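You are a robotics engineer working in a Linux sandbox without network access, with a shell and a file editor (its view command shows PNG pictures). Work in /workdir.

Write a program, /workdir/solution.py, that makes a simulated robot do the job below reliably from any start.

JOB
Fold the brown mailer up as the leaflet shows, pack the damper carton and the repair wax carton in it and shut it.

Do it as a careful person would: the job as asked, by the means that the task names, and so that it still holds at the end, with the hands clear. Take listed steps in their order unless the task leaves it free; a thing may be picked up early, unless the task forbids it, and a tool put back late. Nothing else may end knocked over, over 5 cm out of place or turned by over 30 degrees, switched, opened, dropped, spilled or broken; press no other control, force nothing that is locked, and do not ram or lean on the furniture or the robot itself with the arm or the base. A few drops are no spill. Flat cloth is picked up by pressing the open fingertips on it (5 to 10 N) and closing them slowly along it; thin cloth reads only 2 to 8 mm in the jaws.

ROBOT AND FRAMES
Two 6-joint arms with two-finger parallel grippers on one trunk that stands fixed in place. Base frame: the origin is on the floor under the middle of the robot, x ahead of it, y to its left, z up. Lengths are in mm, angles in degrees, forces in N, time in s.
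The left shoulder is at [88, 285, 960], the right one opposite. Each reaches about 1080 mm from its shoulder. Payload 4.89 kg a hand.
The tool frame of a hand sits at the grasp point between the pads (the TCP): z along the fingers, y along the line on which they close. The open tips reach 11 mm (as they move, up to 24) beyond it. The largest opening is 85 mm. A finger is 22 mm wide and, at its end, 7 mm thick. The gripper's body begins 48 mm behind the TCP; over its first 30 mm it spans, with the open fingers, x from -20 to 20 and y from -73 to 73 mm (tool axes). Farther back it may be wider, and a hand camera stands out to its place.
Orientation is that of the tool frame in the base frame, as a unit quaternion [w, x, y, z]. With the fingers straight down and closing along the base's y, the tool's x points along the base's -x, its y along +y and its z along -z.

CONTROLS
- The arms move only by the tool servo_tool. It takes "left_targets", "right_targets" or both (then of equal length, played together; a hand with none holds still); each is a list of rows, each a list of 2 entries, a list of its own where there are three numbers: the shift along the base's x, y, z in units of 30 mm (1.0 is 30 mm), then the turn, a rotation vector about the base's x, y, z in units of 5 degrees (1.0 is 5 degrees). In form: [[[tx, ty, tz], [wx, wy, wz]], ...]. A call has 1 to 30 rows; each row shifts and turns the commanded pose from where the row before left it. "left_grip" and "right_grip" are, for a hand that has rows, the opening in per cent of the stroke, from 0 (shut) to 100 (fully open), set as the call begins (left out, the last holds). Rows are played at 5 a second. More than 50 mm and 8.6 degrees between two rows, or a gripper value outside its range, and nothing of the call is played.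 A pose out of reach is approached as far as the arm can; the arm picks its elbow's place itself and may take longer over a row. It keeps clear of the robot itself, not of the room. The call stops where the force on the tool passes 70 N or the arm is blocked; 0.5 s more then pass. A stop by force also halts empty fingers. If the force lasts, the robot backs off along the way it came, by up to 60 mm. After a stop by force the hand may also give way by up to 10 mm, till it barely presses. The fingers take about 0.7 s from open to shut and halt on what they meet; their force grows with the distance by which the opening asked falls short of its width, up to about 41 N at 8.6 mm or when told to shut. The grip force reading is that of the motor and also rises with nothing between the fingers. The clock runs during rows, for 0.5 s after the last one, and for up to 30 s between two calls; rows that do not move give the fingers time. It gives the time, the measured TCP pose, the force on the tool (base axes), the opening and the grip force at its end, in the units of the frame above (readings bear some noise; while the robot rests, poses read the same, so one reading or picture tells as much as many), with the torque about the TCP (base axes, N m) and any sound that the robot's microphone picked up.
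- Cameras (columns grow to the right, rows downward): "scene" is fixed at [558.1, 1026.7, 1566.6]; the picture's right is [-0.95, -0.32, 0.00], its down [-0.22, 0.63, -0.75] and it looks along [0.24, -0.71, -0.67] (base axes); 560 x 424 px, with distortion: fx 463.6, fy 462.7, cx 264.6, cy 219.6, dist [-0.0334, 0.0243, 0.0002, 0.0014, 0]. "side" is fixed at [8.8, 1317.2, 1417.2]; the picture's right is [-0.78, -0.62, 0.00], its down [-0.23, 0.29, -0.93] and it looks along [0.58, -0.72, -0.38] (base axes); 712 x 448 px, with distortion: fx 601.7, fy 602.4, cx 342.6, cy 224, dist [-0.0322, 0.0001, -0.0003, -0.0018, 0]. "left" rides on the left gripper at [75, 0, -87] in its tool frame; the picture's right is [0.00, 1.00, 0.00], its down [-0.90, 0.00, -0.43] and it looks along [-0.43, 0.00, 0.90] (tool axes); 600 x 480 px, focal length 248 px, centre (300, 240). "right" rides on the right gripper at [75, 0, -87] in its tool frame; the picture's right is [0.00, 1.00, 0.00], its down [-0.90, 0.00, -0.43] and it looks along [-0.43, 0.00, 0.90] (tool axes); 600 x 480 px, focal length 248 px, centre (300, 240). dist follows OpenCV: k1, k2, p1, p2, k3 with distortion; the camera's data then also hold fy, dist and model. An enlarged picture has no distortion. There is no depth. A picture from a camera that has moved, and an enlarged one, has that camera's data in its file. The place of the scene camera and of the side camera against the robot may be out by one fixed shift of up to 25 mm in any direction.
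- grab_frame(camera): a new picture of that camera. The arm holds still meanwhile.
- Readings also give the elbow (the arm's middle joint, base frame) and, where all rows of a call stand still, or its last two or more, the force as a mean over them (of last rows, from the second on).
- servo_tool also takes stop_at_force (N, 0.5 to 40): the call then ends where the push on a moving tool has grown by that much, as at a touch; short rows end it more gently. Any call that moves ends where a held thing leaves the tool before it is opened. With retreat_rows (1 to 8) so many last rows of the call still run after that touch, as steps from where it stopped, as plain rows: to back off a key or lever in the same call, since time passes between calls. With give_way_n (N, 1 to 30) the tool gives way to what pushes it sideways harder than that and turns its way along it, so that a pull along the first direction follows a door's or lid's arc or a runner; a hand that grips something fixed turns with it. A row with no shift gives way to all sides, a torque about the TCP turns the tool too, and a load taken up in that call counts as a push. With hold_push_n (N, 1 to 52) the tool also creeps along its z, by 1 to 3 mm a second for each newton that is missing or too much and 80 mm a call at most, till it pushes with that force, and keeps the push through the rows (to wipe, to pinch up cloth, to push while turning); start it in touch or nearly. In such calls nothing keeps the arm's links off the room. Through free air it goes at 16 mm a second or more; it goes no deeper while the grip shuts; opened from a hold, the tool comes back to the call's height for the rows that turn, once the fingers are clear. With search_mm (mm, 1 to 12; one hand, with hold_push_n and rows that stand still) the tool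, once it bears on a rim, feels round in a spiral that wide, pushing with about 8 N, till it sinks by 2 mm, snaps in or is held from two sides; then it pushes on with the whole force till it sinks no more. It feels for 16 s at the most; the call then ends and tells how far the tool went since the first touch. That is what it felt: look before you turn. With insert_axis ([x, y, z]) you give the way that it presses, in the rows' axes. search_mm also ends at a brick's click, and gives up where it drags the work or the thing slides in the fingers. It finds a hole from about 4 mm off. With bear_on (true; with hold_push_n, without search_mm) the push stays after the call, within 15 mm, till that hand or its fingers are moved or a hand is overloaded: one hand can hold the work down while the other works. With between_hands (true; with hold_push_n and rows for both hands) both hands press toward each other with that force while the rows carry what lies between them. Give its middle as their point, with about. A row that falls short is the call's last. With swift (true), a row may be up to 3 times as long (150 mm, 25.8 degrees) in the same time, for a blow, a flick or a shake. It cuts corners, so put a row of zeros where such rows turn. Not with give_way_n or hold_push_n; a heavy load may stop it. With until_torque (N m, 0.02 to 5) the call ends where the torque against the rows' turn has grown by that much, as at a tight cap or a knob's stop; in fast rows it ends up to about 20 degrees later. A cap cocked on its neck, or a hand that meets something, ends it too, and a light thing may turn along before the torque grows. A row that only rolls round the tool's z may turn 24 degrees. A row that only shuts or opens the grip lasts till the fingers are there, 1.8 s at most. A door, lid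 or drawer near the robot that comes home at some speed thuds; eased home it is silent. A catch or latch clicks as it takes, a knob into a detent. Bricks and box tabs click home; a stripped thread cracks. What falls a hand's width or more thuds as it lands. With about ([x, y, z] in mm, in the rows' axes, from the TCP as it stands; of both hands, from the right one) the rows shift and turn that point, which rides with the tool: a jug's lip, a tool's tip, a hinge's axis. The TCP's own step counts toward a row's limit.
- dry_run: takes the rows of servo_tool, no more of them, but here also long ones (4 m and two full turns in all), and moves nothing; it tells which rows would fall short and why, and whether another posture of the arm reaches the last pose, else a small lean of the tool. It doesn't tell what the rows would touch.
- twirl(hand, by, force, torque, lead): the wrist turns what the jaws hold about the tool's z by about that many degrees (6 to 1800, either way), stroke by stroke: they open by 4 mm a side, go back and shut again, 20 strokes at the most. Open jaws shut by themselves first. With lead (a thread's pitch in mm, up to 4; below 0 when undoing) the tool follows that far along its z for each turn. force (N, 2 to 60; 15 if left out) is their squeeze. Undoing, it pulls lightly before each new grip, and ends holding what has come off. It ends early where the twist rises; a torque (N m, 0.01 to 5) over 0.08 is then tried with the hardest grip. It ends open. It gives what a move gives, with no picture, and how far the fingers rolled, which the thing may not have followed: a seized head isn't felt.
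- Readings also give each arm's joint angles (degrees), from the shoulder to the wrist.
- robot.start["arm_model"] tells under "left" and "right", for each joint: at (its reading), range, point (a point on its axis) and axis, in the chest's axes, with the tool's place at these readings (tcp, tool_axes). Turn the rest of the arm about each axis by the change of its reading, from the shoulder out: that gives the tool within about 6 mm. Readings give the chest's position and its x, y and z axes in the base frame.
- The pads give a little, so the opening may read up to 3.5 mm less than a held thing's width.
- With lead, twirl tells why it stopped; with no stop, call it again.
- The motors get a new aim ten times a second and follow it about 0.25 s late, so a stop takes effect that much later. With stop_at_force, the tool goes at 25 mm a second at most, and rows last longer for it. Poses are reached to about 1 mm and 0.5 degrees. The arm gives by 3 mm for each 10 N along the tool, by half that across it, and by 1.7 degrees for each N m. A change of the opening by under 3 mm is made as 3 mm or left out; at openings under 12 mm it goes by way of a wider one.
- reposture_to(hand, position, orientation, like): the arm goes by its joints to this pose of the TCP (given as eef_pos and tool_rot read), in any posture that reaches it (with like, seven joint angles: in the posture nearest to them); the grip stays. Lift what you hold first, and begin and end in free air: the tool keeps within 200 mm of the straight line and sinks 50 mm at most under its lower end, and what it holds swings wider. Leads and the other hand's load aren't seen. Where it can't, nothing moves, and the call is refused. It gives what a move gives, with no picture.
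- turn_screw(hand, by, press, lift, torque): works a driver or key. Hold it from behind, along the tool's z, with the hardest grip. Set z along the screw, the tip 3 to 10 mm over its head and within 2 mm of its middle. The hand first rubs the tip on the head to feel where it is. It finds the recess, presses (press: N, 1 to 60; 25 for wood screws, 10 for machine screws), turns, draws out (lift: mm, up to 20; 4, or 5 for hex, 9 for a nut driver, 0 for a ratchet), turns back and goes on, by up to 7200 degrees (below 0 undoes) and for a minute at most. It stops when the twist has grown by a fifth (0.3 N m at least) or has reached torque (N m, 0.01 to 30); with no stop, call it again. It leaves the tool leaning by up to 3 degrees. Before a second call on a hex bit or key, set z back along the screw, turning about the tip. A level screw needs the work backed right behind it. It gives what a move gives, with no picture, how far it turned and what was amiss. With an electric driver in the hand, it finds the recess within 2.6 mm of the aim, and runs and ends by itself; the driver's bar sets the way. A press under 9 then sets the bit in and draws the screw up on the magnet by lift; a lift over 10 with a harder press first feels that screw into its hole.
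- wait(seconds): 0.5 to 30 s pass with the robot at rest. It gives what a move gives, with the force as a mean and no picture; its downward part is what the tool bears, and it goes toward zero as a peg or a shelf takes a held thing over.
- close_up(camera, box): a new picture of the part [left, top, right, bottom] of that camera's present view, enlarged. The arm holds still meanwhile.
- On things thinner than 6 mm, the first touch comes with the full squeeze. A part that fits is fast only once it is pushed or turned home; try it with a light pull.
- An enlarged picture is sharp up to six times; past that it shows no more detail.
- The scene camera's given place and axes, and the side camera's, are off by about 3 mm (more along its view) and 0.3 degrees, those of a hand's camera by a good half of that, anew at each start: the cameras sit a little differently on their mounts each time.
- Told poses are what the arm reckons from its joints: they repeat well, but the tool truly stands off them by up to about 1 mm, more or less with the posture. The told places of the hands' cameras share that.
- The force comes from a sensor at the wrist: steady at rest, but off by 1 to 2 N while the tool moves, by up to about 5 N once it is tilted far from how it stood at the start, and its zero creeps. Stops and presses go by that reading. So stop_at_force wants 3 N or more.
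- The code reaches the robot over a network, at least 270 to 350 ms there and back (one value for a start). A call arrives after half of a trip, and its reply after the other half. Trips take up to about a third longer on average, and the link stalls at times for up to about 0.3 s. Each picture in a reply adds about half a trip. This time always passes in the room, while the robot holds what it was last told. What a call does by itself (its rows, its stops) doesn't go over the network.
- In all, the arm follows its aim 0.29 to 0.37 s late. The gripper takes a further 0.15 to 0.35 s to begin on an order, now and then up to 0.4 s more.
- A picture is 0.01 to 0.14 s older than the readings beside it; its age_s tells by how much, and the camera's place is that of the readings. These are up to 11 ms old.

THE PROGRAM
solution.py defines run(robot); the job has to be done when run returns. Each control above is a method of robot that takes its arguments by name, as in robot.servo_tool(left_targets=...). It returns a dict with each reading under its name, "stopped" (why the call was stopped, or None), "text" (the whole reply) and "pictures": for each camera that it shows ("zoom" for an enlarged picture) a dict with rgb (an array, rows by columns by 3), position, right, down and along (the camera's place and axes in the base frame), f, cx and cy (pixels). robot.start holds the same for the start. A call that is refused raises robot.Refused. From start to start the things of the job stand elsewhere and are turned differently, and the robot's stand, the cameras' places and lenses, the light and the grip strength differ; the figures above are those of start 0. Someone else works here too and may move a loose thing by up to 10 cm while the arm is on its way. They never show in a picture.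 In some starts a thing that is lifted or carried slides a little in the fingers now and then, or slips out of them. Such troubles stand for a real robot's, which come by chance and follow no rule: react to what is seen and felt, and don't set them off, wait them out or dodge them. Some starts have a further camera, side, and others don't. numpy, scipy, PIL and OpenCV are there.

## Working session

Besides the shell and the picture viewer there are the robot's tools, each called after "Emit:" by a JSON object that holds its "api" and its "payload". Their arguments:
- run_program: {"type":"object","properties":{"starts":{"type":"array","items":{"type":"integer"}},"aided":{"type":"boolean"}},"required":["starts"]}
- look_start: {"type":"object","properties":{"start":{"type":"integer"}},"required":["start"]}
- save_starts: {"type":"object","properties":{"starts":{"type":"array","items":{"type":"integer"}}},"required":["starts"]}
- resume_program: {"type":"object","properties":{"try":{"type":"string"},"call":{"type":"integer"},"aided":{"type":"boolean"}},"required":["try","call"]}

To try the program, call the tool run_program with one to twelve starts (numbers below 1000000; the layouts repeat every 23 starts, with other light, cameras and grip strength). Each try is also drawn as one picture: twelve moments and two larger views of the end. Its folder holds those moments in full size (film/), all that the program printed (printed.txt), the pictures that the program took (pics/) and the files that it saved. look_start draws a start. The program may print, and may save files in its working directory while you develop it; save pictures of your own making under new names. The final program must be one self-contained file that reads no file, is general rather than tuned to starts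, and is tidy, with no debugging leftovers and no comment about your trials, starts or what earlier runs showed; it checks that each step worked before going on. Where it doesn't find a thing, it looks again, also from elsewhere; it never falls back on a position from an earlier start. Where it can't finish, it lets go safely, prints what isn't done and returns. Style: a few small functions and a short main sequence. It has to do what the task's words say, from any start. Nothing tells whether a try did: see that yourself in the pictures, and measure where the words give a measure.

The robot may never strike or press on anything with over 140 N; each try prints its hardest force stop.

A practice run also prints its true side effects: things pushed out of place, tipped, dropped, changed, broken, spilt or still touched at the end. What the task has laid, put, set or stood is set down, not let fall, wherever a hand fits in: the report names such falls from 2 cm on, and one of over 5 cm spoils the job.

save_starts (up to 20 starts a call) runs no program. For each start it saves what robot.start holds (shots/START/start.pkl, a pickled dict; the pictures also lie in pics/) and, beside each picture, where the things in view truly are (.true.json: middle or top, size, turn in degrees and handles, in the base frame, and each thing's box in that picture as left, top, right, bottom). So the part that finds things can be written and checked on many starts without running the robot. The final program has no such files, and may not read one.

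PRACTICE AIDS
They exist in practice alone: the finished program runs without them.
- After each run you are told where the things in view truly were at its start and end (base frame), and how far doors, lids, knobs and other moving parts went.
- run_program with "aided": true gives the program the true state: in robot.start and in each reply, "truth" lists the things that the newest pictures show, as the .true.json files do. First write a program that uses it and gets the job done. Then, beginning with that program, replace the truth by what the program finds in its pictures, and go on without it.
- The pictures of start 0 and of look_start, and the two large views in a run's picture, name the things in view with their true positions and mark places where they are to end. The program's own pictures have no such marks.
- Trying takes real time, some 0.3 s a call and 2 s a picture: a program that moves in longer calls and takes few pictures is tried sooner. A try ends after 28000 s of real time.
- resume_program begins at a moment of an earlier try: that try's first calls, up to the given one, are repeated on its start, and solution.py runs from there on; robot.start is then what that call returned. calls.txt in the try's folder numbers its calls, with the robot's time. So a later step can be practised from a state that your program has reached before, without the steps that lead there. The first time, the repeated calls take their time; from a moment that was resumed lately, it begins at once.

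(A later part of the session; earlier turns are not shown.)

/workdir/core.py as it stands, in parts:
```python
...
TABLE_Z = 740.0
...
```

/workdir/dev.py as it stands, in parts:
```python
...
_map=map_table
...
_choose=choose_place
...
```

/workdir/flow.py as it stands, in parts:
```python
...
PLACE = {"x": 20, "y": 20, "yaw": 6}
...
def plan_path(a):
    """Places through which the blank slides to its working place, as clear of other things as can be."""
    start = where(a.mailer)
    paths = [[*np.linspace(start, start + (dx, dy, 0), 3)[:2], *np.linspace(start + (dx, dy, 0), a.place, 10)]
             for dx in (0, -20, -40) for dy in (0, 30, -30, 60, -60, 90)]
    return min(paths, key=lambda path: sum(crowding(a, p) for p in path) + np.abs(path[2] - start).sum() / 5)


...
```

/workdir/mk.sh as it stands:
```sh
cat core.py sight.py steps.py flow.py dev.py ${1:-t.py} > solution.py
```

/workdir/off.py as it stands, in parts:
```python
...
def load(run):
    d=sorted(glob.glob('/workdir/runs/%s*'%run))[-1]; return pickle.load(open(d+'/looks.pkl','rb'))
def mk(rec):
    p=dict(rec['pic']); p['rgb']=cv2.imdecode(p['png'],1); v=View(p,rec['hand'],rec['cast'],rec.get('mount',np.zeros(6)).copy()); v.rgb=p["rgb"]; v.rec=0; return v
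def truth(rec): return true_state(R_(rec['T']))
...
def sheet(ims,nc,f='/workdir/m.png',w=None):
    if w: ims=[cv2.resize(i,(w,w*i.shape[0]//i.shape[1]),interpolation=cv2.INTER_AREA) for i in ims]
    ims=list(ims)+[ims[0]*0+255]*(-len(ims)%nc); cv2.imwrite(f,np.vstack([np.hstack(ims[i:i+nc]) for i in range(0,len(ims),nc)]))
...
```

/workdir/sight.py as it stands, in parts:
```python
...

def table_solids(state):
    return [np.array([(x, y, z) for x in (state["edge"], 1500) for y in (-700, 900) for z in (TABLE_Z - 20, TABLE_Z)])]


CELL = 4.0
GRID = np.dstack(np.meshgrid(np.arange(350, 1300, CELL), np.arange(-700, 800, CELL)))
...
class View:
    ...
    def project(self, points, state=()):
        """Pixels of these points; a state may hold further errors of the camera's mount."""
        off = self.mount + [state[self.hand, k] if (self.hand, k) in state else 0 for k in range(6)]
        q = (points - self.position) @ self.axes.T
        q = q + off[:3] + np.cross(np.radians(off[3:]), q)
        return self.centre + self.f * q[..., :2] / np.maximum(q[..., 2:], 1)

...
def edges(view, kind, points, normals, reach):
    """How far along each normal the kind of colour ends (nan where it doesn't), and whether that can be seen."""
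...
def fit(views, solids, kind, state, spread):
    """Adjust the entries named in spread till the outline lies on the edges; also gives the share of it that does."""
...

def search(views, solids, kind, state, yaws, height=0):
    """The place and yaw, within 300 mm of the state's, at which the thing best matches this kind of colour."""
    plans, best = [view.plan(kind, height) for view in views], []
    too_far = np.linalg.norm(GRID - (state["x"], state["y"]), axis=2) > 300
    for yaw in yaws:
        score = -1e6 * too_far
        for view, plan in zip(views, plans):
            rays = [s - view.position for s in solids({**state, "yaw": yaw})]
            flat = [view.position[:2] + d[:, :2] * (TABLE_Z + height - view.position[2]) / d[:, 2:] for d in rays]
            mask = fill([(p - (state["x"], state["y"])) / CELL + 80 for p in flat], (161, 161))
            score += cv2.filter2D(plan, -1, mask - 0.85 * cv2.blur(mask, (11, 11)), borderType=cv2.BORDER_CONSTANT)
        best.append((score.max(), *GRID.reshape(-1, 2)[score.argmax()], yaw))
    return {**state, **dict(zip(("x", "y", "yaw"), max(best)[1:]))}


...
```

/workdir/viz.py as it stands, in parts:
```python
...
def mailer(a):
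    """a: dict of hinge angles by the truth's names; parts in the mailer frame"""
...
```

```bash
cd /workdir; cat flow.py; cat dev.py; cat off.py; cat tr.sh
```

```text
# Viewpoints are attitudes of a hand: lean, the way it leans, the way its camera stands out.
VIEWPOINTS = [(38, -25, -90), (24, -50, -90), (32, 0, 0), (32, 0, 180)]
WIDE, NEAR = [0, 0, 600, 450], [100, 0, 500, 300]
PLACE = {"x": 20, "y": 20, "yaw": 6}
CARTONS = {"damper carton": ("blue", (95, 48, 19)), "repair wax carton": ("red", (105, 36, 17))}


class Unfinished(Exception):
    """The job can't be taken further."""


class Worker(Arms):
    """The arms with their cameras, and what these have shown so far."""

    def __init__(self, robot):
        super().__init__(robot)
        self.cast = {h: colour_cast(robot.start["pictures"][NAME[h]]) for h in NAME}
        self.mount = {h: np.zeros(6) for h in NAME}
        self.mailer = self.edge = self.room = self.place = None

    def view(self, h, box=WIDE):
        return View(self.robot.close_up(camera=NAME[h], box=box)["pictures"]["zoom"], h, self.cast[h], self.mount[h])

    def views(self, hands, thing, viewpoint, box=WIDE, distance=450):
        """Pictures of the table round this thing, each from the hand's own side."""
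        self.set_frame(thing["x"], thing["y"], -90)
        poses = {h: attitude(*viewpoint, h) for h in hands}
        self.move({h: (R.apply([-75, 0, 111 - distance]), R) for h, R in poses.items()})
        return [self.view(h, box) for h in hands]


def where(state):
    return vec(state["x"], state["y"], state["yaw"])


def survey(a):
    """Find the flat blank, learn from it how the cameras sit on the hands, and map the table round it."""
    mounts = {(h, k): 0.8 if k < 3 else 0.07 for h in NAME for k in range(6)}
    for y in (150, 150, -100, 400):
        guess = {"x": 730, "y": y}
        guess = search(a.views(NAME, guess, VIEWPOINTS[0]), mailer_solids, "card", guess, range(-270, 90, 5))
        if 600 < guess["x"] < 880 and -150 < guess["y"] < 450:
            views = [view for k in (2, 1, 3, 0) for view in a.views(NAME, guess, VIEWPOINTS[k])]
            a.mailer, share = fit(views, mailer_solids, "card", guess, {**PLACE, **mounts})
            if share > 0.8:
                for h, k in mounts:
                    a.mount[h][k] = a.mailer.pop((h, k))
                return map_table(a, views)
    raise Unfinished("the flat mailer isn't found")


def map_table(a, views):
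    """Find the table's front edge, and how far each spot of the table is from any other thing."""
    plans = np.array([view.plan("table") for view in views])
    blank = cv2.dilate(footprint(mailer_solids(a.mailer)), np.ones((3, 3))) > 0
    begins = ((np.roll(plans, -1, 2) > 0.5) & (np.roll(plans, 1, 2) < -0.5) & ~blank).sum((0, 1)).argmax()
    a.edge = fit(views, table_solids, "table", {"edge": GRID[0, begins, 0]}, {"edge": 10})[0]["edge"]
    if not 450 < a.edge < a.mailer["x"]:
        raise Unfinished("the table's edge isn't found")
    free = ((plans > 0.5).sum(0) > (plans < -0.5).sum(0) / 2) | blank | (GRID[..., 0] < a.edge + 40)
    a.room = cv2.distanceTransform(cv2.medianBlur(np.uint8(free), 5), cv2.DIST_L2, 5) * CELL


def crowding(a, place, zone=None):
    """How close other things come to the mailer at this place, and to a zone (u, u, v, v) that a hand needs."""
    solids = mailer_solids({**a.mailer, **dict(zip(PLACE, place))})
    if zone:
        solids.append(slab(placing((*place[:2], 0), place[2]), [(u, v) for u in zone[:2] for v in zone[2:]], 0))
    return (footprint(solids) * np.maximum(30 - a.room, 0) ** 2).sum() / 50


def choose_place(a, depth, y, zone):
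    """A clear working place, square to the table's edge, this far from it and near y."""
    places = [vec(a.edge + depth, k, -90) for k in range(150, 281, 5)]
    a.place = min(places, key=lambda place: crowding(a, place, zone) + abs(place[1] - y))


def plan_path(a):
    """Places through which the blank slides to its working place, as clear of other things as can be."""
    start = where(a.mailer)
    paths = [[*np.linspace(start, start + (dx, dy, 0), 3)[:2], *np.linspace(start + (dx, dy, 0), a.place, 10)]
             for dx in (0, -20, -40) for dy in (0, 30, -30, 60, -60, 90)]
    return min(paths, key=lambda path: sum(crowding(a, p) for p in path) + np.abs(path[2] - start).sum() / 5)


def locate(views, state, worked):
    for crease in [c for c in ("back", "lid", "back") if c in state] + list(worked):
        state = {**state, crease: scan(views, state, crease)}
    return fit(views, mailer_solids, "card", state, {**PLACE, **{name: 5 for name in PANELS if name in state}})


def look(a, worked=(), hands=NAME):
    """Find the mailer again and measure its creases; worked gives the angles that were just aimed at."""
    guess = {**a.mailer, **dict(worked)}
    for viewpoint in VIEWPOINTS[:3]:
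        views = a.views(hands, guess, viewpoint, NEAR)
        found = [locate(views, guess, worked)]
        if found[0][1] < 0.8:
            for state in (guess, a.mailer):
                moved = search(views, mailer_solids, "card", state, state["yaw"] + np.arange(-48, 49, 4))
                found += [locate(views, moved, worked), locate(views, state, worked)]
        state, share = max(found, key=lambda f: f[1])
        if share > 0.7:
            a.mailer = state
            return a.set_frame(*where(state))
    raise Unfinished("the mailer isn't seen in a shape that is known")


def back_off(a):
    """Set down and let go of what is held, and draw both hands up."""
    held, a.holder = a.holder, None
    if held and a.width(held) > 10 and a.last[NAME[held] + "_grasp_force"] > 4:
        a.move({held: a.shifted(held, 0, 0, 10 - a.at(held)[2])}, stop_at_force=4)
    for h in NAME:
        if a.width(h) > 1 and a.last[NAME[h] + "_grasp_force"] > 4:
            a.stay(h, 3, a.width(h) + 10)
    for h in NAME:
        a.move({h: a.shifted(h, 0, 0, max(200 - a.at(h)[2], 5))}, step=20, stop_at_force=30)


def ensure(a, what, done, act, *args, worked=()):
    """Do a step and look at what came of it, till it is as it should be."""
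    for _ in range(4):
        if done():
            return
        try:
            act(a, *args)
        except Snag as snag:
            print(f"A snag, trying to {what}: {snag}")
            back_off(a)
        look(a, worked)
    if not done():
        raise Unfinished(f"could not {what}")


def bent(a, *least):
    """A test that the creases named stand at the angles given with them, or more."""
    return lambda: all(a.mailer.get(crease, 0) >= angle for crease, angle in least)


def shift_blank(a):
    path = plan_path(a)
    a.set_frame(*where(a.mailer))
    a.move({h: [cage_corner(h, 8, z) for z in (140, 22)] for h in NAME}, {h: 0 for h in NAME})
    seen, share = fit([a.view(h) for h in NAME], mailer_solids, "card", a.mailer, PLACE)
    if share < 0.6 or np.abs(where(seen) - where(a.mailer)).max() > 5:
        raise Snag("the blank no longer lies where it did")
    slide_blank(a, path)
    a.mailer.update(zip(PLACE, a.place))


def raise_wall(a, name):
    ensure(a, "slide the blank to the table's edge", lambda: all(np.abs(where(a.mailer) - a.place) < (7, 15, 4)), shift_blank)
    if name == "back":
        fold_back_wall(a, a.mailer.get("back", 0) + a.mailer.get("lid", 0))
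    else:
        fold_front_wall(a)


def take_hold(a, h):
    """Pinch the front wall, and bring the mailer to its working place."""
    pinch_front_wall(a, h)
    carry(a, h, a.place)
    a.mailer.update(zip(PLACE, a.place))


def fold_ears(a, h):
    take_hold(a, -h)
    fold_ear(a, h, 1)
    fold_ear(a, h, -1)
    let_go(a, -h)


def raise_side(a, h):
    take_hold(a, -h)
    if h == LEFT:
        right_back_wall(a, h)
    lift_side(a, h)
    let_go(a, -h)


def lock_side(a, h):
    ensure(a, f"bend the {NAME[h]} wall up", bent(a, (("outer", h), 28)), raise_side, h, worked={("outer", h): 40})
    take_hold(a, -h)
    stand_side(a, h)
    roll_side(a, h)
    let_go(a, -h)


def fold_up(a):
    choose_place(a, -EDGE_V, 200, (-215, -80, 230, 290))
    ensure(a, "fold the back wall", bent(a, ("back", 86)), raise_wall, "back",
           worked={"back": 96, "lid": -12, "flap": 0, **{("back ear", h): -42 for h in NAME}})
    ensure(a, "fold the front wall", bent(a, ("front", 72)), raise_wall, "front",
           worked={"front": 89, **{("front ear", h): -30 for h in NAME}})
    choose_place(a, 90, 190, (140, 235, 60, 130))
    for h in (RIGHT, LEFT):
        ears = [("back ear", h), ("front ear", h)]
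        ensure(a, f"fold the {NAME[h]} ears", bent(a, *[(ear, 55) for ear in ears]), fold_ears, h, worked=dict.fromkeys(ears, 83))
    for h in (LEFT, RIGHT):
        a.clicks, shut = 0, bent(a, (("outer", h), 83), (("inner", h), 70))
        ensure(a, f"lock the {NAME[h]} wall", lambda: a.clicks >= 2 and shut(), lock_side, h,
               worked={("outer", h): 90, ("top", h): 81, ("inner", h): 98})


def find_carton(a, name, spot):
    """Look for a carton at this spot, then all over the table, and measure it from above."""
    colour, size = CARTONS[name]
    spots = [(a.edge + dx, y) for dx in (130, 280) for y in (-330, -170, -10, 150)]
    for x, y in [spot] + sorted(spots, key=lambda s: np.hypot(*np.subtract(s, spot))):
        carton = {"x": x, "y": y, "size": size, "foot": 8}
        for _ in range(2):
            view = a.views([RIGHT], carton, (8, -45, -90), distance=380)
            aim, carton = carton, search(view, carton_solids, colour, carton, range(0, 180, 5), 25)
            carton, share = fit(view, carton_solids, "other", carton, {**PLACE, "foot": 5})
            cover = view[0].cover(carton_solids(carton))
            if (cover * (view[0].kind[colour] > 0)).sum() < 0.2 * cover.sum() + 1 or carton["x"] < a.edge:
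                break
            if share > 0.6 and np.hypot(carton["x"] - aim["x"], carton["y"] - aim["y"]) < 60:
                return carton
    raise Unfinished(f"the {name} isn't found")


def in_mailer(a, carton):
    """A carton's place in the mailer's frame."""
    return turn("z", -a.mailer["yaw"]).apply([carton["x"] - a.mailer["x"], carton["y"] - a.mailer["y"], carton["foot"]])


def pick(a, carton):
    """Take a carton lightly by its long sides; the hand leans toward its shoulder as far as its reach asks."""
    _, width, height = carton["size"]
    home = np.subtract(a.robot.start["arm_model"]["right"]["point"][0][:2], where(carton)[:2])
    along = vec(cosd(carton["yaw"]), sind(carton["yaw"]))
    if along @ home < 0:
        carton, along = {**carton, "yaw": carton["yaw"] + 180}, -along
    lean = next((t for t in range(12, 40, 4) if np.linalg.norm(home - along * 266 * sind(t)) < 875), 40)
    top = carton["foot"] + height
    a.set_frame(*where(carton))
    a.move({RIGHT: [carton_grip(width, z, lean) for z in (160, top + 22)]}, {RIGHT: width + 24})
    seen, share = fit([a.view(RIGHT)], carton_solids, "other", carton, PLACE)
    if share < 0.5 or np.abs(where(seen) - where(carton)).max() > 8:
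        raise Snag("the carton no longer lies where it did")
    a.set_frame(*where(seen))
    low = carton["foot"] + 4 + 11 * sind(lean)
    a.move({RIGHT: [carton_grip(width, z, lean) for z in (top + 8, low)]}, stop_at_force=5)
    if a.at(RIGHT)[2] > top - 6:
        raise Snag("a finger has met the carton")
    a.stay(RIGHT, 4, width - 3)
    if a.width(RIGHT) < width - 2:
        raise Snag("the carton is not between the pads")
    a.holder = RIGHT
    a.move({RIGHT: carton_grip(width, low + 40 - carton["foot"] + 55 * sind(lean), lean)}, step=15)
    return low - carton["foot"] + 55 * sind(lean)


def put_in(a, carton, v, back):
    """Lower a carton into the mailer till its low end is at the floor, and let it settle."""
    width = carton["size"][1]
    hang = pick(a, carton)
    a.set_frame(*where(a.mailer))
    p, R = carton_grip(width, 24, 0, v, back)
    a.move({RIGHT: (vec(175, v - 10, 40 + hang), R)}, step=30)
    a.move({RIGHT: [(vec(u, v - 10, 76 + hang), R) for u in (160, 0)] + [(p + [0, -2, 48], R)]}, step=25)
    a.move({RIGHT: (p, R)}, stop_at_force=6)
    if a.at(RIGHT)[2] > 50:
        raise Snag("the carton doesn't go in")
    a.holder = None
    a.stay(RIGHT, 3, width + 5)
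    a.move({RIGHT: [(p + UP * 40, R), (p + [0, -15, 110], R)]}, step=20)


def pack(a, name, v, back, rear=None):
    """Put a carton in at v; where rear is given, slide it back that far."""
    spot = a.edge + 180, -170
    for _ in range(8):
        carton = find_carton(a, name, spot)
        u, now, foot = in_mailer(a, carton)
        inside = abs(u) < 60 and abs(now) < 45 and foot < 35
        if inside and (rear is None or now > rear):
            return
        try:
            look(a)
            spot = where(a.mailer)[:2]
            if inside:
                steady(a, LEFT)
                push_back(a, u)
                withdraw(a, LEFT)
            else:
                put_in(a, carton, v, back)
        except Snag as snag:
            print(f"A snag, trying to pack the {name}: {snag}")
            spot = a.measured(RIGHT)[0][:2]
            back_off(a)
    raise Unfinished(f"could not pack the {name}")


def move_box(a):
    take_hold(a, LEFT)
    let_go(a, LEFT)


def steadied(a, h, act, *args):
    """Work on the lid while this hand holds the mailer down."""
    steady(a, h)
    act(a, *args, a.mailer["back"] + a.mailer["lid"] - 90)
    withdraw(a, h)


def fill_up(a):
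    choose_place(a, 90, 150, (96, 130, -57, 57))
    ensure(a, "bring the mailer within reach", lambda: all(np.abs(where(a.mailer) - a.place) < (15, 45, 8)), move_box)
    pack(a, "damper carton", 1, -3, rear=26)
    pack(a, "repair wax carton", -16.5, 0)


def shut(a):
    look(a)
    for h in (RIGHT, LEFT):
        ensure(a, f"fold the {NAME[h]} wing", bent(a, (("wing", h), 78)), steadied, -h, fold_wing, h, worked={("wing", h): 90})
    ensure(a, "fold the tuck flap", bent(a, ("flap", 58)), steadied, RIGHT, fold_flap, worked={"flap": 72})
    ensure(a, "shut the lid", bent(a, ("lid", 85)), steadied, RIGHT, shut_lid, worked={"lid": 91, "flap": 88})


def run(robot):
    a = Worker(robot)
    try:
        survey(a)
        fold_up(a)
        fill_up(a)
        shut(a)
    except (Unfinished, Snag, robot.Refused) as why:
        print(f"The mailer is not folded, packed and shut: {why}")
        back_off(a)

# ---- development only
import pickle, sys
class Spy:
    def __init__(s,robot):
        s.r=robot; s.start=robot.start; s.Refused=robot.Refused; s.T={}; s.log=[]; s.n=0; s.tag=''; s.a=None; s.out=open('trace.txt','w'); s.prev={}; s.cur=[]; s.note(robot.start)
    def note(s,r):
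        s.cur=[]
        for t in r.get('truth') or []: s.T[t['name'].replace('brown mailer ','')]=t; s.cur.append(t['name'].replace('brown mailer ',''))
        if 'left_eef_pos' in r: s.rd=r; s.log.append((s.n,s.tag,{k:v for k,v in r.items() if k.startswith(('left_','right_','time'))},dict(s.T)))
    def __getattr__(s,n):
        def f(**k):
            fr=sys._getframe(1)
            while 'self' in fr.f_locals and fr.f_back: fr=fr.f_back
            s.tag=fr.f_code.co_name
            r=getattr(s.r,n)(**k); s.n+=1; s.note(r); msg=''
            if n in('servo_tool','reposture_to'):
                x=[l for l in r['text'].split('\n') if not l.startswith(('time','left_','right_','chest','left joints','right joints')) and l.strip()]
                msg=' | '.join(x)
                msg=re.sub(r'stops so far: [^|]*\|? ?','',msg)
                if 'as much as was asked' in msg or ('hold_push_n' in k and not r['stopped'] and 'sound' not in msg and 'short' not in msg): msg=''
                if r.get('heard') and 'heard' not in msg: msg='heard: '+r['heard']+' '+msg
            s.line(n,k,msg)
            return r
        return f
    def line(s,n,k,msg):
        a=s.a; f=lambda v:','.join('%.0f'%x for x in v).replace('-0','0'); t='%d %s'%(s.n,s.tag[:12])
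        if a is not None and n in('servo_tool','reposture_to','wait'):
            keep=a.last; a.last=s.rd
            for h in NAME:
                F=a.axes.inv().apply(a.last[NAME[h]+'_force'])
                if NAME[h]+'_targets' in k or np.linalg.norm(F)>2.5: t+=' %s(%s)'%(NAME[h][0].upper(),f(a.at(h)))+('w%.0f'%a.width(h) if a.width(h)>1 else '')+('F'+f(F) if np.linalg.norm(F)>1.8 else '')
            a.last=keep
        m=s.T.get('brown mailer'); now={abbr(n):round(x['now']) for n,x in s.T.items() if 'now' in x}
        if m and a is not None: now['M']=f(a.axes.inv().apply(np.array(m['centre'])-a.origin))+'y%.0ft%.0f'%((m['yaw']-a.axes.as_euler('zyx',degrees=True)[0]+180)%360-180,m.get('tilt',0))
        for c in('damper carton','repair wax carton'):
            if c in s.T and a is not None and s.T[c]['centre']!=s.prev.get(c): s.prev[c]=s.T[c]['centre']; t+=' %s:%s y%.0f t%s'%(c[:3],f(a.axes.inv().apply(np.array(s.T[c]['centre'])-a.origin)),s.T[c]['yaw']-a.axes.as_euler('zyx',degrees=True)[0],s.T[c].get('tilt',0))
        t+=' '+' '.join('%s=%s'%kv for kv in now.items() if s.prev.get(kv[0],0)!=kv[1]); s.prev.update(now)
        s.out.write(t+(' !'+msg[:150] if msg else '')+'\n'); s.out.flush()
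    def save(s): pickle.dump(s.log,open('log.pkl','wb')); pickle.dump((REC,LOOKS),open('looks.pkl','wb'))
def true_pose(T):
    c=np.array(T['brown mailer']['centre']); y=T['brown mailer']['yaw']
    a,b=T.get('left outer wall'),T.get('right outer wall')
    if a and b:
        d=np.array(b['pivot'])-a['pivot']; yy=np.degrees(np.arctan2(d[1],d[0])); cc=(np.array(b['pivot'])+a['pivot'])/2
        if abs(yy-y)<.8 and np.linalg.norm((cc-c)[:2])<1.5: y=yy; c=(c+2*cc)/3
    return c[0],c[1],y
FAR={(752,47),(759,68),(787,192),(732,288),(729,207),(769,134),(780,240),(750,272),(776,98)}
def true_edge(T):
    c=T['brown mailer']['centre']; return 625 if any(abs(c[0]-x)+abs(c[1]-y)<4 for x,y in FAR) else 575
def abbr(n): return ''.join(w[0] for w in n.split())
_run=run; _init=Worker.__init__
def init(self,robot): robot.a=None; _init(self,robot); robot.a=self
Worker.__init__=init
def run(robot):
    r=Spy(robot)
    try: main(Worker(r),r) if 'main' in globals() else _run(r)
    finally: r.save()
KEYS={'front wall':'front','back wall':'back','lid':'lid','tuck flap':'flap'}
for _h,_n in NAME.items():
    KEYS.update({_n+' front ear':('front ear',_h),_n+' back ear':('back ear',_h),_n+' lid wing':('wing',_h),_n+' outer wall':('outer',_h),_n+' wall top':('top',_h),_n+' inner wall':('inner',_h)})
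SHORT={v:abbr(k) for k,v in KEYS.items()}
def true_state(r):
    st=dict(zip(PLACE,true_pose(r.T))); st.update({KEYS[k]:v['now'] for k,v in r.T.items() if k in KEYS}); return st
REC=[]
_view=Worker.view
def view(self,h,box=WIDE):
    r=self.robot; p=r.close_up(camera=NAME[h],box=box)['pictures']['zoom']; v=View(p,h,self.cast[h],self.mount[h])
    q={k:x for k,x in p.items() if k!='rgb'}; q['png']=cv2.imencode('.png',p['rgb'])[1]
    v.rec=len(REC); REC.append(dict(pic=q,hand=h,cast=self.cast[h],n=r.n,T=dict(r.T),cur=list(r.cur),mount=self.mount[h],mailer=dict(self.mailer or {}))); return v
Worker.view=view
LOOKS=[]
_locate=locate
def locate(views,state,worked):
    out=_locate(views,state,worked); LOOKS.append(dict(views=[v.rec for v in views],state=dict(state),worked=list(worked),out=(dict(out[0]),out[1]))); return out
def report(a,tag,fix=False):
    r=a.robot
    if 'brown mailer' not in r.T: say(r,r.n,tag,np.round(where(a.mailer),1),{SHORT[k]:round(v) for k,v in a.mailer.items() if k in SHORT}); return
    t=true_state(r); m=a.mailer; e=where(m)-where(t); e[:2]=turn('z',-t['yaw']).apply([e[0],e[1],0])[:2]
    say(r,r.n,tag,'err %.1f,%.1f,%.1f'%tuple(e),'q%.2f'%(LOOKS[-1]['out'][1] if LOOKS else 0),' '.join('%s%.0f'%(SHORT[k],t[k])+('(%+.0f)'%(m.get(k,0)-t[k]) if abs(m.get(k,0)-t[k])>3 else '') for k in SHORT if k in t and (abs(t[k])>3 or abs(m.get(k,0))>3)))
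    if fix: m.update({k:v for k,v in t.items() if k in m or k in PLACE}); a.set_frame(*where(t))
def true_carton(r,name):
    t=r.T[name]; c=t['centre']; yaw=t['yaw']
    if vec(cosd(yaw),sind(yaw))@(vec(60,-420)-c[:2])<0: yaw+=180
    return c[0],c[1],yaw,t['size'],c[2]+t['size'][2]/2-TABLE_Z
def angles(r): return {abbr(k):round(v['now']) for k,v in r.T.items() if 'now' in v and abs(v['now'])>2}
def say(r,*x): r.out.write('# '+' '.join(map(str,x))+'\n'); r.out.flush()
_look=look
def look(a,worked=(),hands=NAME):
    try: _look(a,worked,hands)
    finally: report(a,'look')
_map=map_table
def map_table(a,views):
    _map(a,views); report(a,'survey edge %.1f'%a.edge)
_choose=choose_place
def choose_place(a,*x): _choose(a,*x); say(a.robot,'place',np.round(a.place),'%.0f'%crowding(a,a.place,x[-1]))
_find=find_carton
def find_carton(a,name,spot):
    c=_find(a,name,spot); r=a.robot; t=r.T.get(name)
    say(r,r.n,name[:6],np.round(in_mailer(a,c)),'yaw%.0f'%((c['yaw']-a.mailer['yaw']+90)%180-90),'err %.1f,%.1f,%.1f y%.1f t%s'%(c['x']-t['centre'][0],c['y']-t['centre'][1],c['foot']+c['size'][2]/2+740-t['centre'][2],(c['yaw']-t['yaw']+90)%180-90,t['tilt']) if t else ''); return c
"""offline replay of looks"""
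import pickle,glob,sys,os,time
exec(''.join(open('/workdir/'+f).read() for f in('core.py','sight.py','steps.py','flow.py','dev.py')))
class R_:
    def __init__(s,T): s.T=T
def load(run):
    d=sorted(glob.glob('/workdir/runs/%s*'%run))[-1]; return pickle.load(open(d+'/looks.pkl','rb'))
def mk(rec):
    p=dict(rec['pic']); p['rgb']=cv2.imdecode(p['png'],1); v=View(p,rec['hand'],rec['cast'],rec.get('mount',np.zeros(6)).copy()); v.rgb=p["rgb"]; v.rec=0; return v
def truth(rec): return true_state(R_(rec['T']))
def overlay(v,solids,st,kind='card',all=False):
    im=v.rgb[:,:,::-1].copy(); S=solids(st)
    if all:
        for s in S: cv2.polylines(im,[cv2.convexHull(np.int32(v.project(s,st)*16))],True,(0,255,255),1,cv2.LINE_AA,4)
    sc=v.f/np.linalg.norm(S[0].mean(0)-v.position); i,j,t,n,p=outline(v,S,st,3*sc); o,seen=edges(v,kind,p,n,int(2*sc)+2)
    for q,oo,ss in zip(p,o,seen): cv2.circle(im,tuple(np.int32(q*16)),14,(0,255,0) if abs(oo)<2*sc else (0,0,255) if ss else (255,0,255),-1,cv2.LINE_AA,4)
    return im
def sheet(ims,nc,f='/workdir/m.png',w=None):
    if w: ims=[cv2.resize(i,(w,w*i.shape[0]//i.shape[1]),interpolation=cv2.INTER_AREA) for i in ims]
    ims=list(ims)+[ims[0]*0+255]*(-len(ims)%nc); cv2.imwrite(f,np.vstack([np.hstack(ims[i:i+nc]) for i in range(0,len(ims),nc)]))
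def err(m,t):
    e=where(m)-where(t); e[:2]=turn('z',-t['yaw']).apply([e[0],e[1],0])[:2]
    return '%.1f,%.1f,%.1f '%tuple(e)+' '.join('%s%.0f(%+.0f)'%(SHORT[k],t[k],m.get(k,0)-t[k]) for k in SHORT if k in t and abs(m.get(k,0)-t[k])>3)
d=$(ls -d runs/* | tail -1); [ -n "$3" ] && d=$(ls -d runs/$3*); echo $d
sed -n "${1:-1},${2:-999}p" $d/trace.txt | sed 's/stopped in row [0-9]* (\([a-z]*\) hand): the held thing left the tool.*/LEFT-TOOL/' | awk '{o=""; for(i=1;i<=NF;i++){k=substr($i,1,2); if(k=="L("||k=="R("){split($i,p,"F"); gsub(/[0-9]\)/,")",p[1]); q=$i; sub(/\).*/,"",q); n=split(substr(q,3),c,","); d=0; for(j=1;j<=3;j++){d+=(c[j]-P[k,j])^2; P[k,j]=c[j]}; if(d<6 && $2!="feel_down" && $2!="hold" && $i~/,[23][0-9]$/) continue}; o=o" "$i}; print substr(o,2)}'
```

```bash
cd /workdir; cat /tmp/a.py; ls runs | tail -5; python3 -c "
import json
d=json.load(open('shots/7/pics/000_scene.true.json')) if __import__('os').path.exists('shots/7/pics/000_scene.true.json') else None
print(type(d)); 
import glob; print(glob.glob('shots/7/*')); print(glob.glob('shots/7/*/*'))
"
```

```text
exec(open('/workdir/off.py').read())
class A: pass
for run in ('043_start7','043_start11'):
    REC,L=load(run); V=[mk(r) for r in REC[2:8]]; t=truth(REC[7])
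    a=A(); a.mailer={k:t[k] for k in PLACE}; _map(a,V); _choose(a,50,200,(-215,-80,230,290)); t0=time.time(); print(a.edge,[np.round(p).tolist() for p in plan_path(a)[2::9]],time.time()-t0)
    a.mailer.update(back=95,front=90); _choose(a,90,190,(140,235,60,130)); print(a.place)
    for name,(colour,size) in CARTONS.items():
        v=V[5:6]; c=dict(x=750,y=-170,size=size,foot=8); c=search(v,carton_solids,colour,c,range(0,180,5),25); c,q=fit(v,carton_solids,'other',c,{**PLACE,'foot':5}); T=REC[7]['T'][name]
        print(name,np.round(where(c)-[*T['centre'][:2],T['yaw']],1),round(c['foot'],1),q)
print(back_arc(4,4,188)[0][0],back_arc(7,7,188)[0][0])
040_start9
041_start9
042_start9
043_start11
043_start7
<class 'dict'>
['shots/7/start.pkl', 'shots/7/pics']
['shots/7/pics/000_scene.png', 'shots/7/pics/000_left.json', 'shots/7/pics/000_left.png', 'shots/7/pics/000_side.true.json', 'shots/7/pics/000_scene.json', 'shots/7/pics/000_scene.true.json', 'shots/7/pics/000_right.true.json', 'shots/7/pics/000_right.png', 'shots/7/pics/000_left.true.json', 'shots/7/pics/000_side.json', 'shots/7/pics/000_right.json', 'shots/7/pics/000_side.png']
```

View /workdir/start0/pics/000_scene.png

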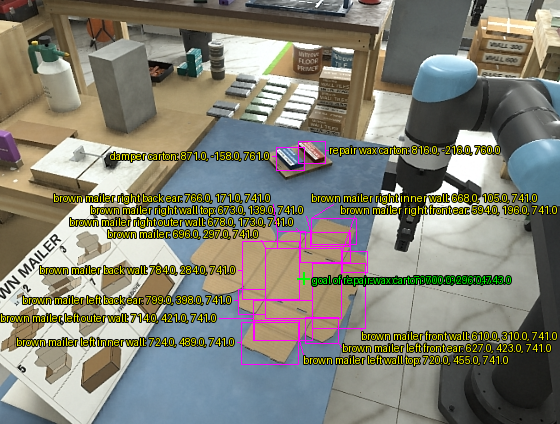

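```bash
cd /workdir; cat > /tmp/a.py <<'E'
exec(open('/workdir/off.py').read())
ims=[]
for run in ('043_start7','043_start11'):
    REC,L=load(run); V=[mk(r) for r in REC[2:8]]; t=truth(REC[7])
    e0={'043_start7':578,'043_start11':624}[run]
    for v in V:
        ys=np.arange(-200,500,5.); P=np.c_[np.full(len(ys),e0),ys,np.full(len(ys),TABLE_Z)]
        p=v.project(P); d=v.project(P-[1,0,0])-p; s=np.linalg.norm(d,axis=1)
        o,seen=edges(v,'table',p,d/s[:,None],12)
        print(run,np.round(v.position),np.isfinite(o).sum(),np.round(np.nanpercentile(e0-o/s,[10,25,50,75,90]),1))
        im=v.rgb[:,:,::-1].copy()
        for q in p: cv2.circle(im,tuple(np.int32(np.clip(q,-999,999))),1,(0,0,255),-1)
        ims.append(im)
sheet(ims[:6],3,w=500)
E
python3 /tmp/a.py
```

```text
043_start7 [ 635.  321. 1150.] 0 [nan nan nan nan nan]
043_start7 [ 633.   86. 1151.] 0 [nan nan nan nan nan]
043_start7 [ 775.  442. 1121.] 99 [578.1 579.1 580.1 581.4 582.1]
043_start7 [ 774.  -35. 1122.] 88 [577.6 577.8 578.1 578.3 578.4]
043_start7 [ 658.  455. 1094.] 0 [nan nan nan nan nan]
043_start7 [ 656.  -47. 1095.] 0 [nan nan nan nan nan]
043_start11 [ 644.  310. 1151.] 0 [nan nan nan nan nan]
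043_start11 [ 646.   74. 1151.] 0 [nan nan nan nan nan]
043_start11 [ 785.  430. 1121.] 109 [626.7 626.8 626.9 627.1 627.8]
043_start11 [ 786.  -47. 1122.] 91 [623.  623.3 623.8 624.  624.1]
043_start11 [ 667.  443. 1094.] 45 [624.1 624.3 624.6 624.7 624.8]
043_start11 [ 670.  -60. 1094.] 18 [620.3 620.4 620.4 620.5 620.9]
numpy/lib/_nanfunctions_impl.py:1406: RuntimeWarning: All-NaN slice encountered
  return _nanquantile_unchecked(
```

View /workdir/m.png

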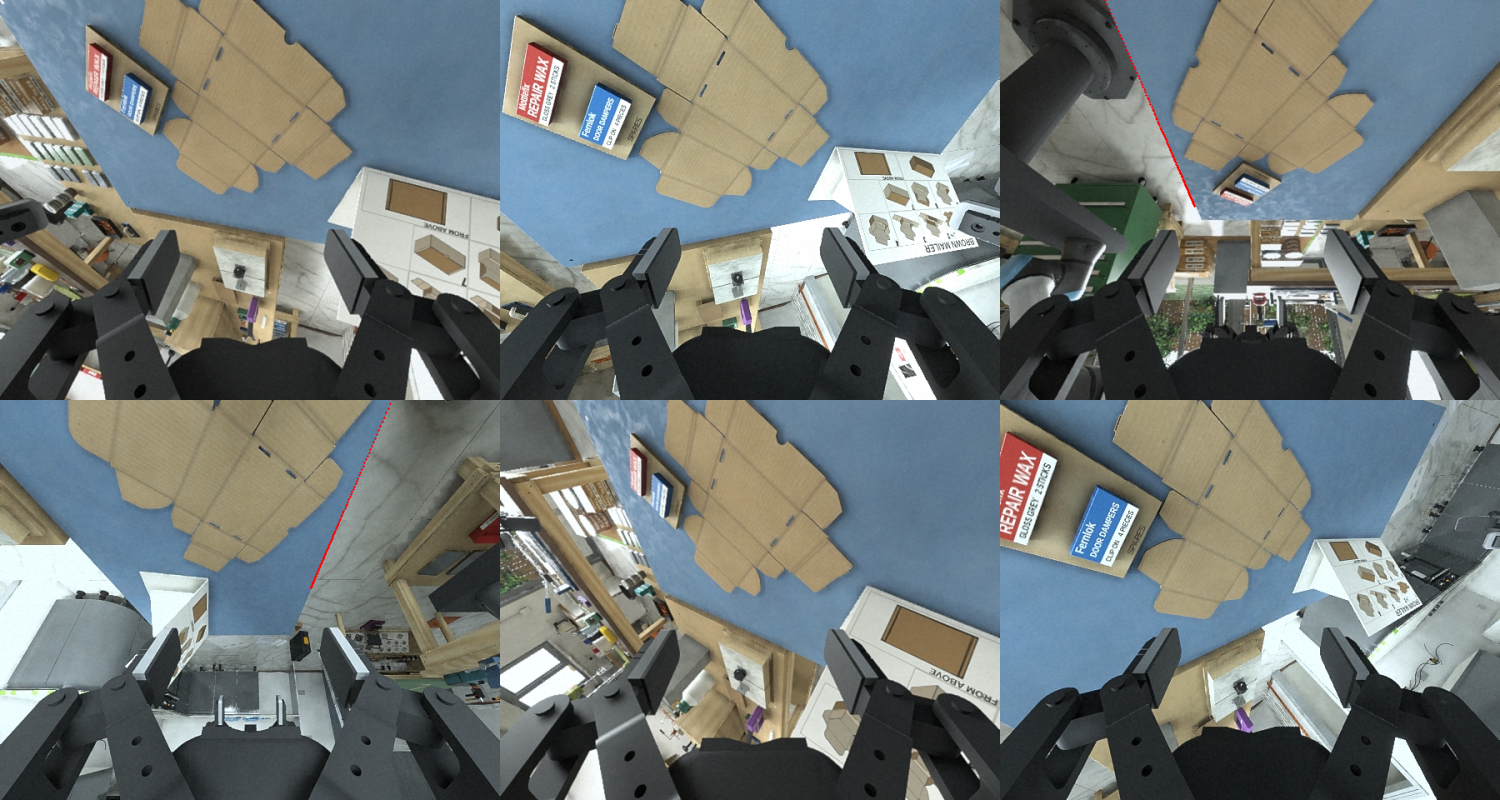

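```bash
cd /workdir; python3 - <<'E'
import re
s=open('sight.py').read()
i=s.index('def table_solids'); j=s.index('CELL = 4.0')
s=s[:i]+s[j:]
s=s.replace('''def search(views''','''def table_edge(views, x, y):
    """The x at which the table ends toward the robot, looked for near this x and to both sides of y."""
    line, found = np.array([(x, y + k, TABLE_Z) for k in range(-300, 301, 5)]), []
    for view in views:
        points = view.project(line)
        outward = view.project(line - (1, 0, 0)) - points
        scale = np.linalg.norm(outward, axis=1) + 1e-9
        found += list(x - edges(view, "table", points, outward / scale[:, None], 12)[0] / scale)
    return np.nanmedian(found) if np.isfinite(found).sum() > 30 else np.nan


def search(views''')
open('sight.py','w').write(s)
s=open('flow.py').read()
s=s.replace('''fit(views, table_solids, "table", {"edge": GRID[0, begins, 0]}, {"edge": 10})[0]["edge"]''','''table_edge(views, GRID[0, begins, 0], a.mailer["y"])''')
open('flow.py','w').write(s)
E
cat > /tmp/a.py <<'E'
exec(open('/workdir/off.py').read())
class A: pass
for run in ('043_start7','043_start11'):
    REC,L=load(run); V=[mk(r) for r in REC[2:8]]; t=truth(REC[7])
    a=A(); a.mailer={k:t[k] for k in PLACE}; _map(a,V); _choose(a,50,200,(-215,-80,230,290)); t0=time.time(); print(a.edge,[np.round(p).tolist() for p in plan_path(a)[2::9]],time.time()-t0)
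E
python3 /tmp/a.py; sh mk.sh; python3 -c "import solution"
```

```text
578.3217304663251 [[775.0, 234.0, -125.0], [628.0, 200.0, -90.0]] 0.17404699325561523
624.5960650412756 [[787.0, 192.0, -72.0], [675.0, 150.0, -90.0]] 0.1471240520477295
```

Emit:
{"api": "run_program", "payload": {"starts": [7,11], "aided": true}}

```text
start 7: the program ran to its end; ended at 659 s after 282 calls; force stops 0; side effects: none; picture: runs/044_start7/film.png
truly, at the start (base frame, mm): brown mailer middle [775.0, 204.0, 741.0], turned -126.0 degrees; damper carton middle [780.0, -50.0, 761.0], turned 143.0 degrees; brown mailer inside top [778.0, 202.0, 743.0], turned -126.0 degrees; repair wax carton middle [732.0, -114.0, 760.0], turned 143.0 degrees; brown mailer front wall middle [704.0, 255.0, 741.0], turned to 0.0 degrees (shut 90.0, open 0.0); brown mailer right inner wall middle [662.0, 46.0, 741.0], turned to 0.0 degrees (shut 90.0, open 0.0); spares board middle [761.0, -75.0, 746.0], turned 143.0 degrees; brown mailer right front ear middle [638.0, 161.0, 741.0], turned to -0.0 degrees (shut 90.0, open 0.0); brown mailer right wall top middle [682.0, 74.0, 741.0], turned to 0.0 degrees (shut 90.0, open 0.0); brown mailer left front ear middle [772.0, 348.0, 741.0], turned to -0.0 degrees (shut 90.0, open 0.0); brown mailer right outer wall middle [702.0, 102.0, 741.0], turned to -0.0 degrees (shut 90.0, open 0.0); brown mailer right back ear middle [779.0, 60.0, 741.0], turned to 0.0 degrees (shut 90.0, open 0.0); brown mailer left outer wall middle [848.0, 305.0, 741.0], turned to -0.0 degrees (shut 90.0, open 0.0); brown mailer left wall top middle [868.0, 334.0, 741.0], turned to 0.0 degrees (shut 90.0, open 0.0); brown mailer right lid wing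 middle [856.0, 16.0, 741.0], turned to 0.0 degrees (shut 90.0, open 0.0)
truly, at the end (base frame, mm): brown mailer middle [670.0, 184.0, 741.0], turned -89.0 degrees; damper carton middle [701.0, 182.0, 752.0], turned -89.0 degrees; brown mailer inside top [674.0, 184.0, 743.0], turned -89.0 degrees; repair wax carton middle [654.0, 183.0, 751.0], turned -89.0 degrees; brown mailer left lid wing middle [738.0, 290.0, 858.0], turned to 0.2 degrees (shut 90.0, open 0.0); brown mailer tuck flap middle [757.0, 185.0, 939.0], turned to 1.0 degrees (shut 90.0, open 0.0); brown mailer left wall top middle [669.0, 275.0, 805.0], turned to 80.9 degrees (shut 90.0, open 0.0); brown mailer lid middle [739.0, 185.0, 858.0], turned to -11.8 degrees (shut 90.0, open 0.0); brown mailer left outer wall middle [669.0, 278.0, 773.0], turned to 89.6 degrees (shut 90.0, open 0.0); brown mailer left inner wall middle [669.0, 271.0, 775.0], turned to 98.4 degrees (shut 90.0, open 0.0); brown mailer left front ear middle [638.0, 274.0, 772.0], turned to 89.5 degrees (shut 90.0, open 0.0); brown mailer left back ear middle [701.0, 275.0, 772.0], turned to 89.5 degrees (shut 90.0, open 0.0); brown mailer front wall middle [613.0, 184.0, 773.0], turned to 89.3 degrees (shut 90.0, open 0.0); brown mailer back wall middle [727.0, 185.0, 773.0], turned to 89.4 degrees (shut 90.0, open 0.0); brown mailer right lid wing middle [740.0, 80.0, 859.0], turned to -0.0 degrees (shut 90.0, open 0.0); brown mailer right wall top middle [671.0, 94.0, 805.0], turned to 80.6 degrees (shut 90.0, open 0.0)
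truly, parts that move: brown mailer front wall turns from 90 (shut) to 0 (open) degrees: 0 at the start, -3.3 to 148.5 on the way, 89.3 at the end; brown mailer right inner wall turns from 90 (shut) to 0 (open) degrees: 0 at the start, 0 to 106.2 on the way, 98.7 at the end; brown mailer right front ear turns from 90 (shut) to 0 (open) degrees: -0 at the start, -33.4 to 116.8 on the way, 89.5 at the end; brown mailer right wall top turns from 90 (shut) to 0 (open) degrees: 0 at the start, 0 to 99.1 on the way, 80.6 at the end; brown mailer left front ear turns from 90 (shut) to 0 (open) degrees: -0 at the start, -33.4 to 115.7 on the way, 89.5 at the end; brown mailer right outer wall turns from 90 (shut) to 0 (open) degrees: -0 at the start, -0 to 90.1 on the way, 89.6 at the end; brown mailer right back ear turns from 90 (shut) to 0 (open) degrees: 0 at the start, -76.3 to 114.5 on the way, 89.5 at the end; brown mailer left outer wall turns from 90 (shut) to 0 (open) degrees: -0 at the start, -0 to 90.2 on the way, 89.6 at the end
A snag, trying to slide the blank to the table's edge: the blank no longer lies where it did
The mailer is not folded, packed and shut: the repair wax carton isn't found

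start 11: the program ran to its end; ended at 953 s after 395 calls; force stops 0; side effects: none; picture: runs/044_start11/film.png
truly, at the start (base frame, mm): brown mailer middle [787.0, 192.0, 741.0], turned -72.0 degrees; damper carton middle [763.0, -160.0, 761.0], turned -80.0 degrees; brown mailer inside top [791.0, 193.0, 743.0], turned -72.0 degrees; repair wax carton middle [841.0, -145.0, 760.0], turned -80.0 degrees; brown mailer left front ear middle [669.0, 274.0, 741.0], turned to -0.0 degrees (shut 90.0, open 0.0); brown mailer left wall top middle [738.0, 344.0, 741.0], turned to 0.0 degrees (shut 90.0, open 0.0); brown mailer left inner wall middle [727.0, 377.0, 741.0], turned to 0.0 degrees (shut 90.0, open 0.0); brown mailer left outer wall middle [749.0, 311.0, 741.0], turned to -0.0 degrees (shut 90.0, open 0.0); brown mailer front wall middle [704.0, 165.0, 741.0], turned to 0.0 degrees (shut 90.0, open 0.0); brown mailer left back ear middle [834.0, 328.0, 741.0], turned to 0.0 degrees (shut 90.0, open 0.0); spares board middle [794.0, -154.0, 746.0], turned -80.0 degrees; brown mailer back wall middle [871.0, 219.0, 741.0], turned to -0.0 degrees (shut 90.0, open 0.0); brown mailer right front ear middle [740.0, 56.0, 741.0], turned to -0.0 degrees (shut 90.0, open 0.0); brown mailer left lid wing middle [921.0, 346.0, 741.0], turned to 0.0 degrees (shut 90.0, open 0.0); brown mailer right outer wall middle [826.0, 73.0, 741.0], turned to -0.0 degrees (shut 90.0, open 0.0)
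truly, at the end (base frame, mm): brown mailer middle [728.0, 206.0, 741.0], turned -94.0 degrees; damper carton middle [758.0, 200.0, 752.0], turned -94.0 degrees; brown mailer inside top [732.0, 205.0, 743.0], turned -94.0 degrees; repair wax carton middle [709.0, 205.0, 751.0], turned -93.0 degrees; brown mailer right wall top middle [722.0, 116.0, 805.0], turned to 81.8 degrees (shut 90.0, open 0.0); brown mailer left wall top middle [734.0, 296.0, 805.0], turned to 84.8 degrees (shut 90.0, open 0.0); brown mailer right lid wing middle [724.0, 124.0, 779.0], turned to 90.1 degrees (shut 90.0, open 0.0); brown mailer right outer wall middle [722.0, 112.0, 773.0], turned to 89.6 degrees (shut 90.0, open 0.0); brown mailer left lid wing middle [735.0, 286.0, 779.0], turned to 92.5 degrees (shut 90.0, open 0.0); brown mailer left outer wall middle [734.0, 299.0, 773.0], turned to 89.6 degrees (shut 90.0, open 0.0); brown mailer left front ear middle [703.0, 298.0, 772.0], turned to 89.5 degrees (shut 90.0, open 0.0); brown mailer right inner wall middle [722.0, 119.0, 774.0], turned to 97.4 degrees (shut 90.0, open 0.0); brown mailer left inner wall middle [734.0, 292.0, 774.0], turned to 94.5 degrees (shut 90.0, open 0.0); brown mailer right front ear middle [690.0, 118.0, 772.0], turned to 89.5 degrees (shut 90.0, open 0.0); brown mailer right back ear middle [753.0, 114.0, 771.0], turned to 89.5 degrees (shut 90.0, open 0.0); brown mailer left back ear middle [765.0, 293.0, 771.0], turned to 89.5 degrees (shut 90.0, open 0.0)
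truly, parts that move: brown mailer left front ear turns from 90 (shut) to 0 (open) degrees: -0 at the start, -47.3 to 118.7 on the way, 89.5 at the end; brown mailer left wall top turns from 90 (shut) to 0 (open) degrees: 0 at the start, 0 to 98.9 on the way, 84.8 at the end; brown mailer left inner wall turns from 90 (shut) to 0 (open) degrees: 0 at the start, 0 to 108.1 on the way, 94.5 at the end; brown mailer left outer wall turns from 90 (shut) to 0 (open) degrees: -0 at the start, -0 to 90.3 on the way, 89.6 at the end; brown mailer front wall turns from 90 (shut) to 0 (open) degrees: 0 at the start, -3.2 to 151.9 on the way, 89.8 at the end; brown mailer left back ear turns from 90 (shut) to 0 (open) degrees: 0 at the start, -75.6 to 113.1 on the way, 89.5 at the end; brown mailer back wall turns from 90 (shut) to 0 (open) degrees: -0 at the start, -0.6 to 161.2 on the way, 90.6 at the end; brown mailer right front ear turns from 90 (shut) to 0 (open) degrees: -0 at the start, -47.3 to 114.5 on the way, 89.5 at the end
A snag, trying to pack the repair wax carton: stopped in row 6 (right hand): the held thing left the tool; the commanded pose is now the measured one
A snag, trying to pack the repair wax carton: stopped in row 3 (right hand): the held thing left the tool; the commanded pose is now the measured one
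The mailer is not folded, packed and shut: could not shut the lid
```

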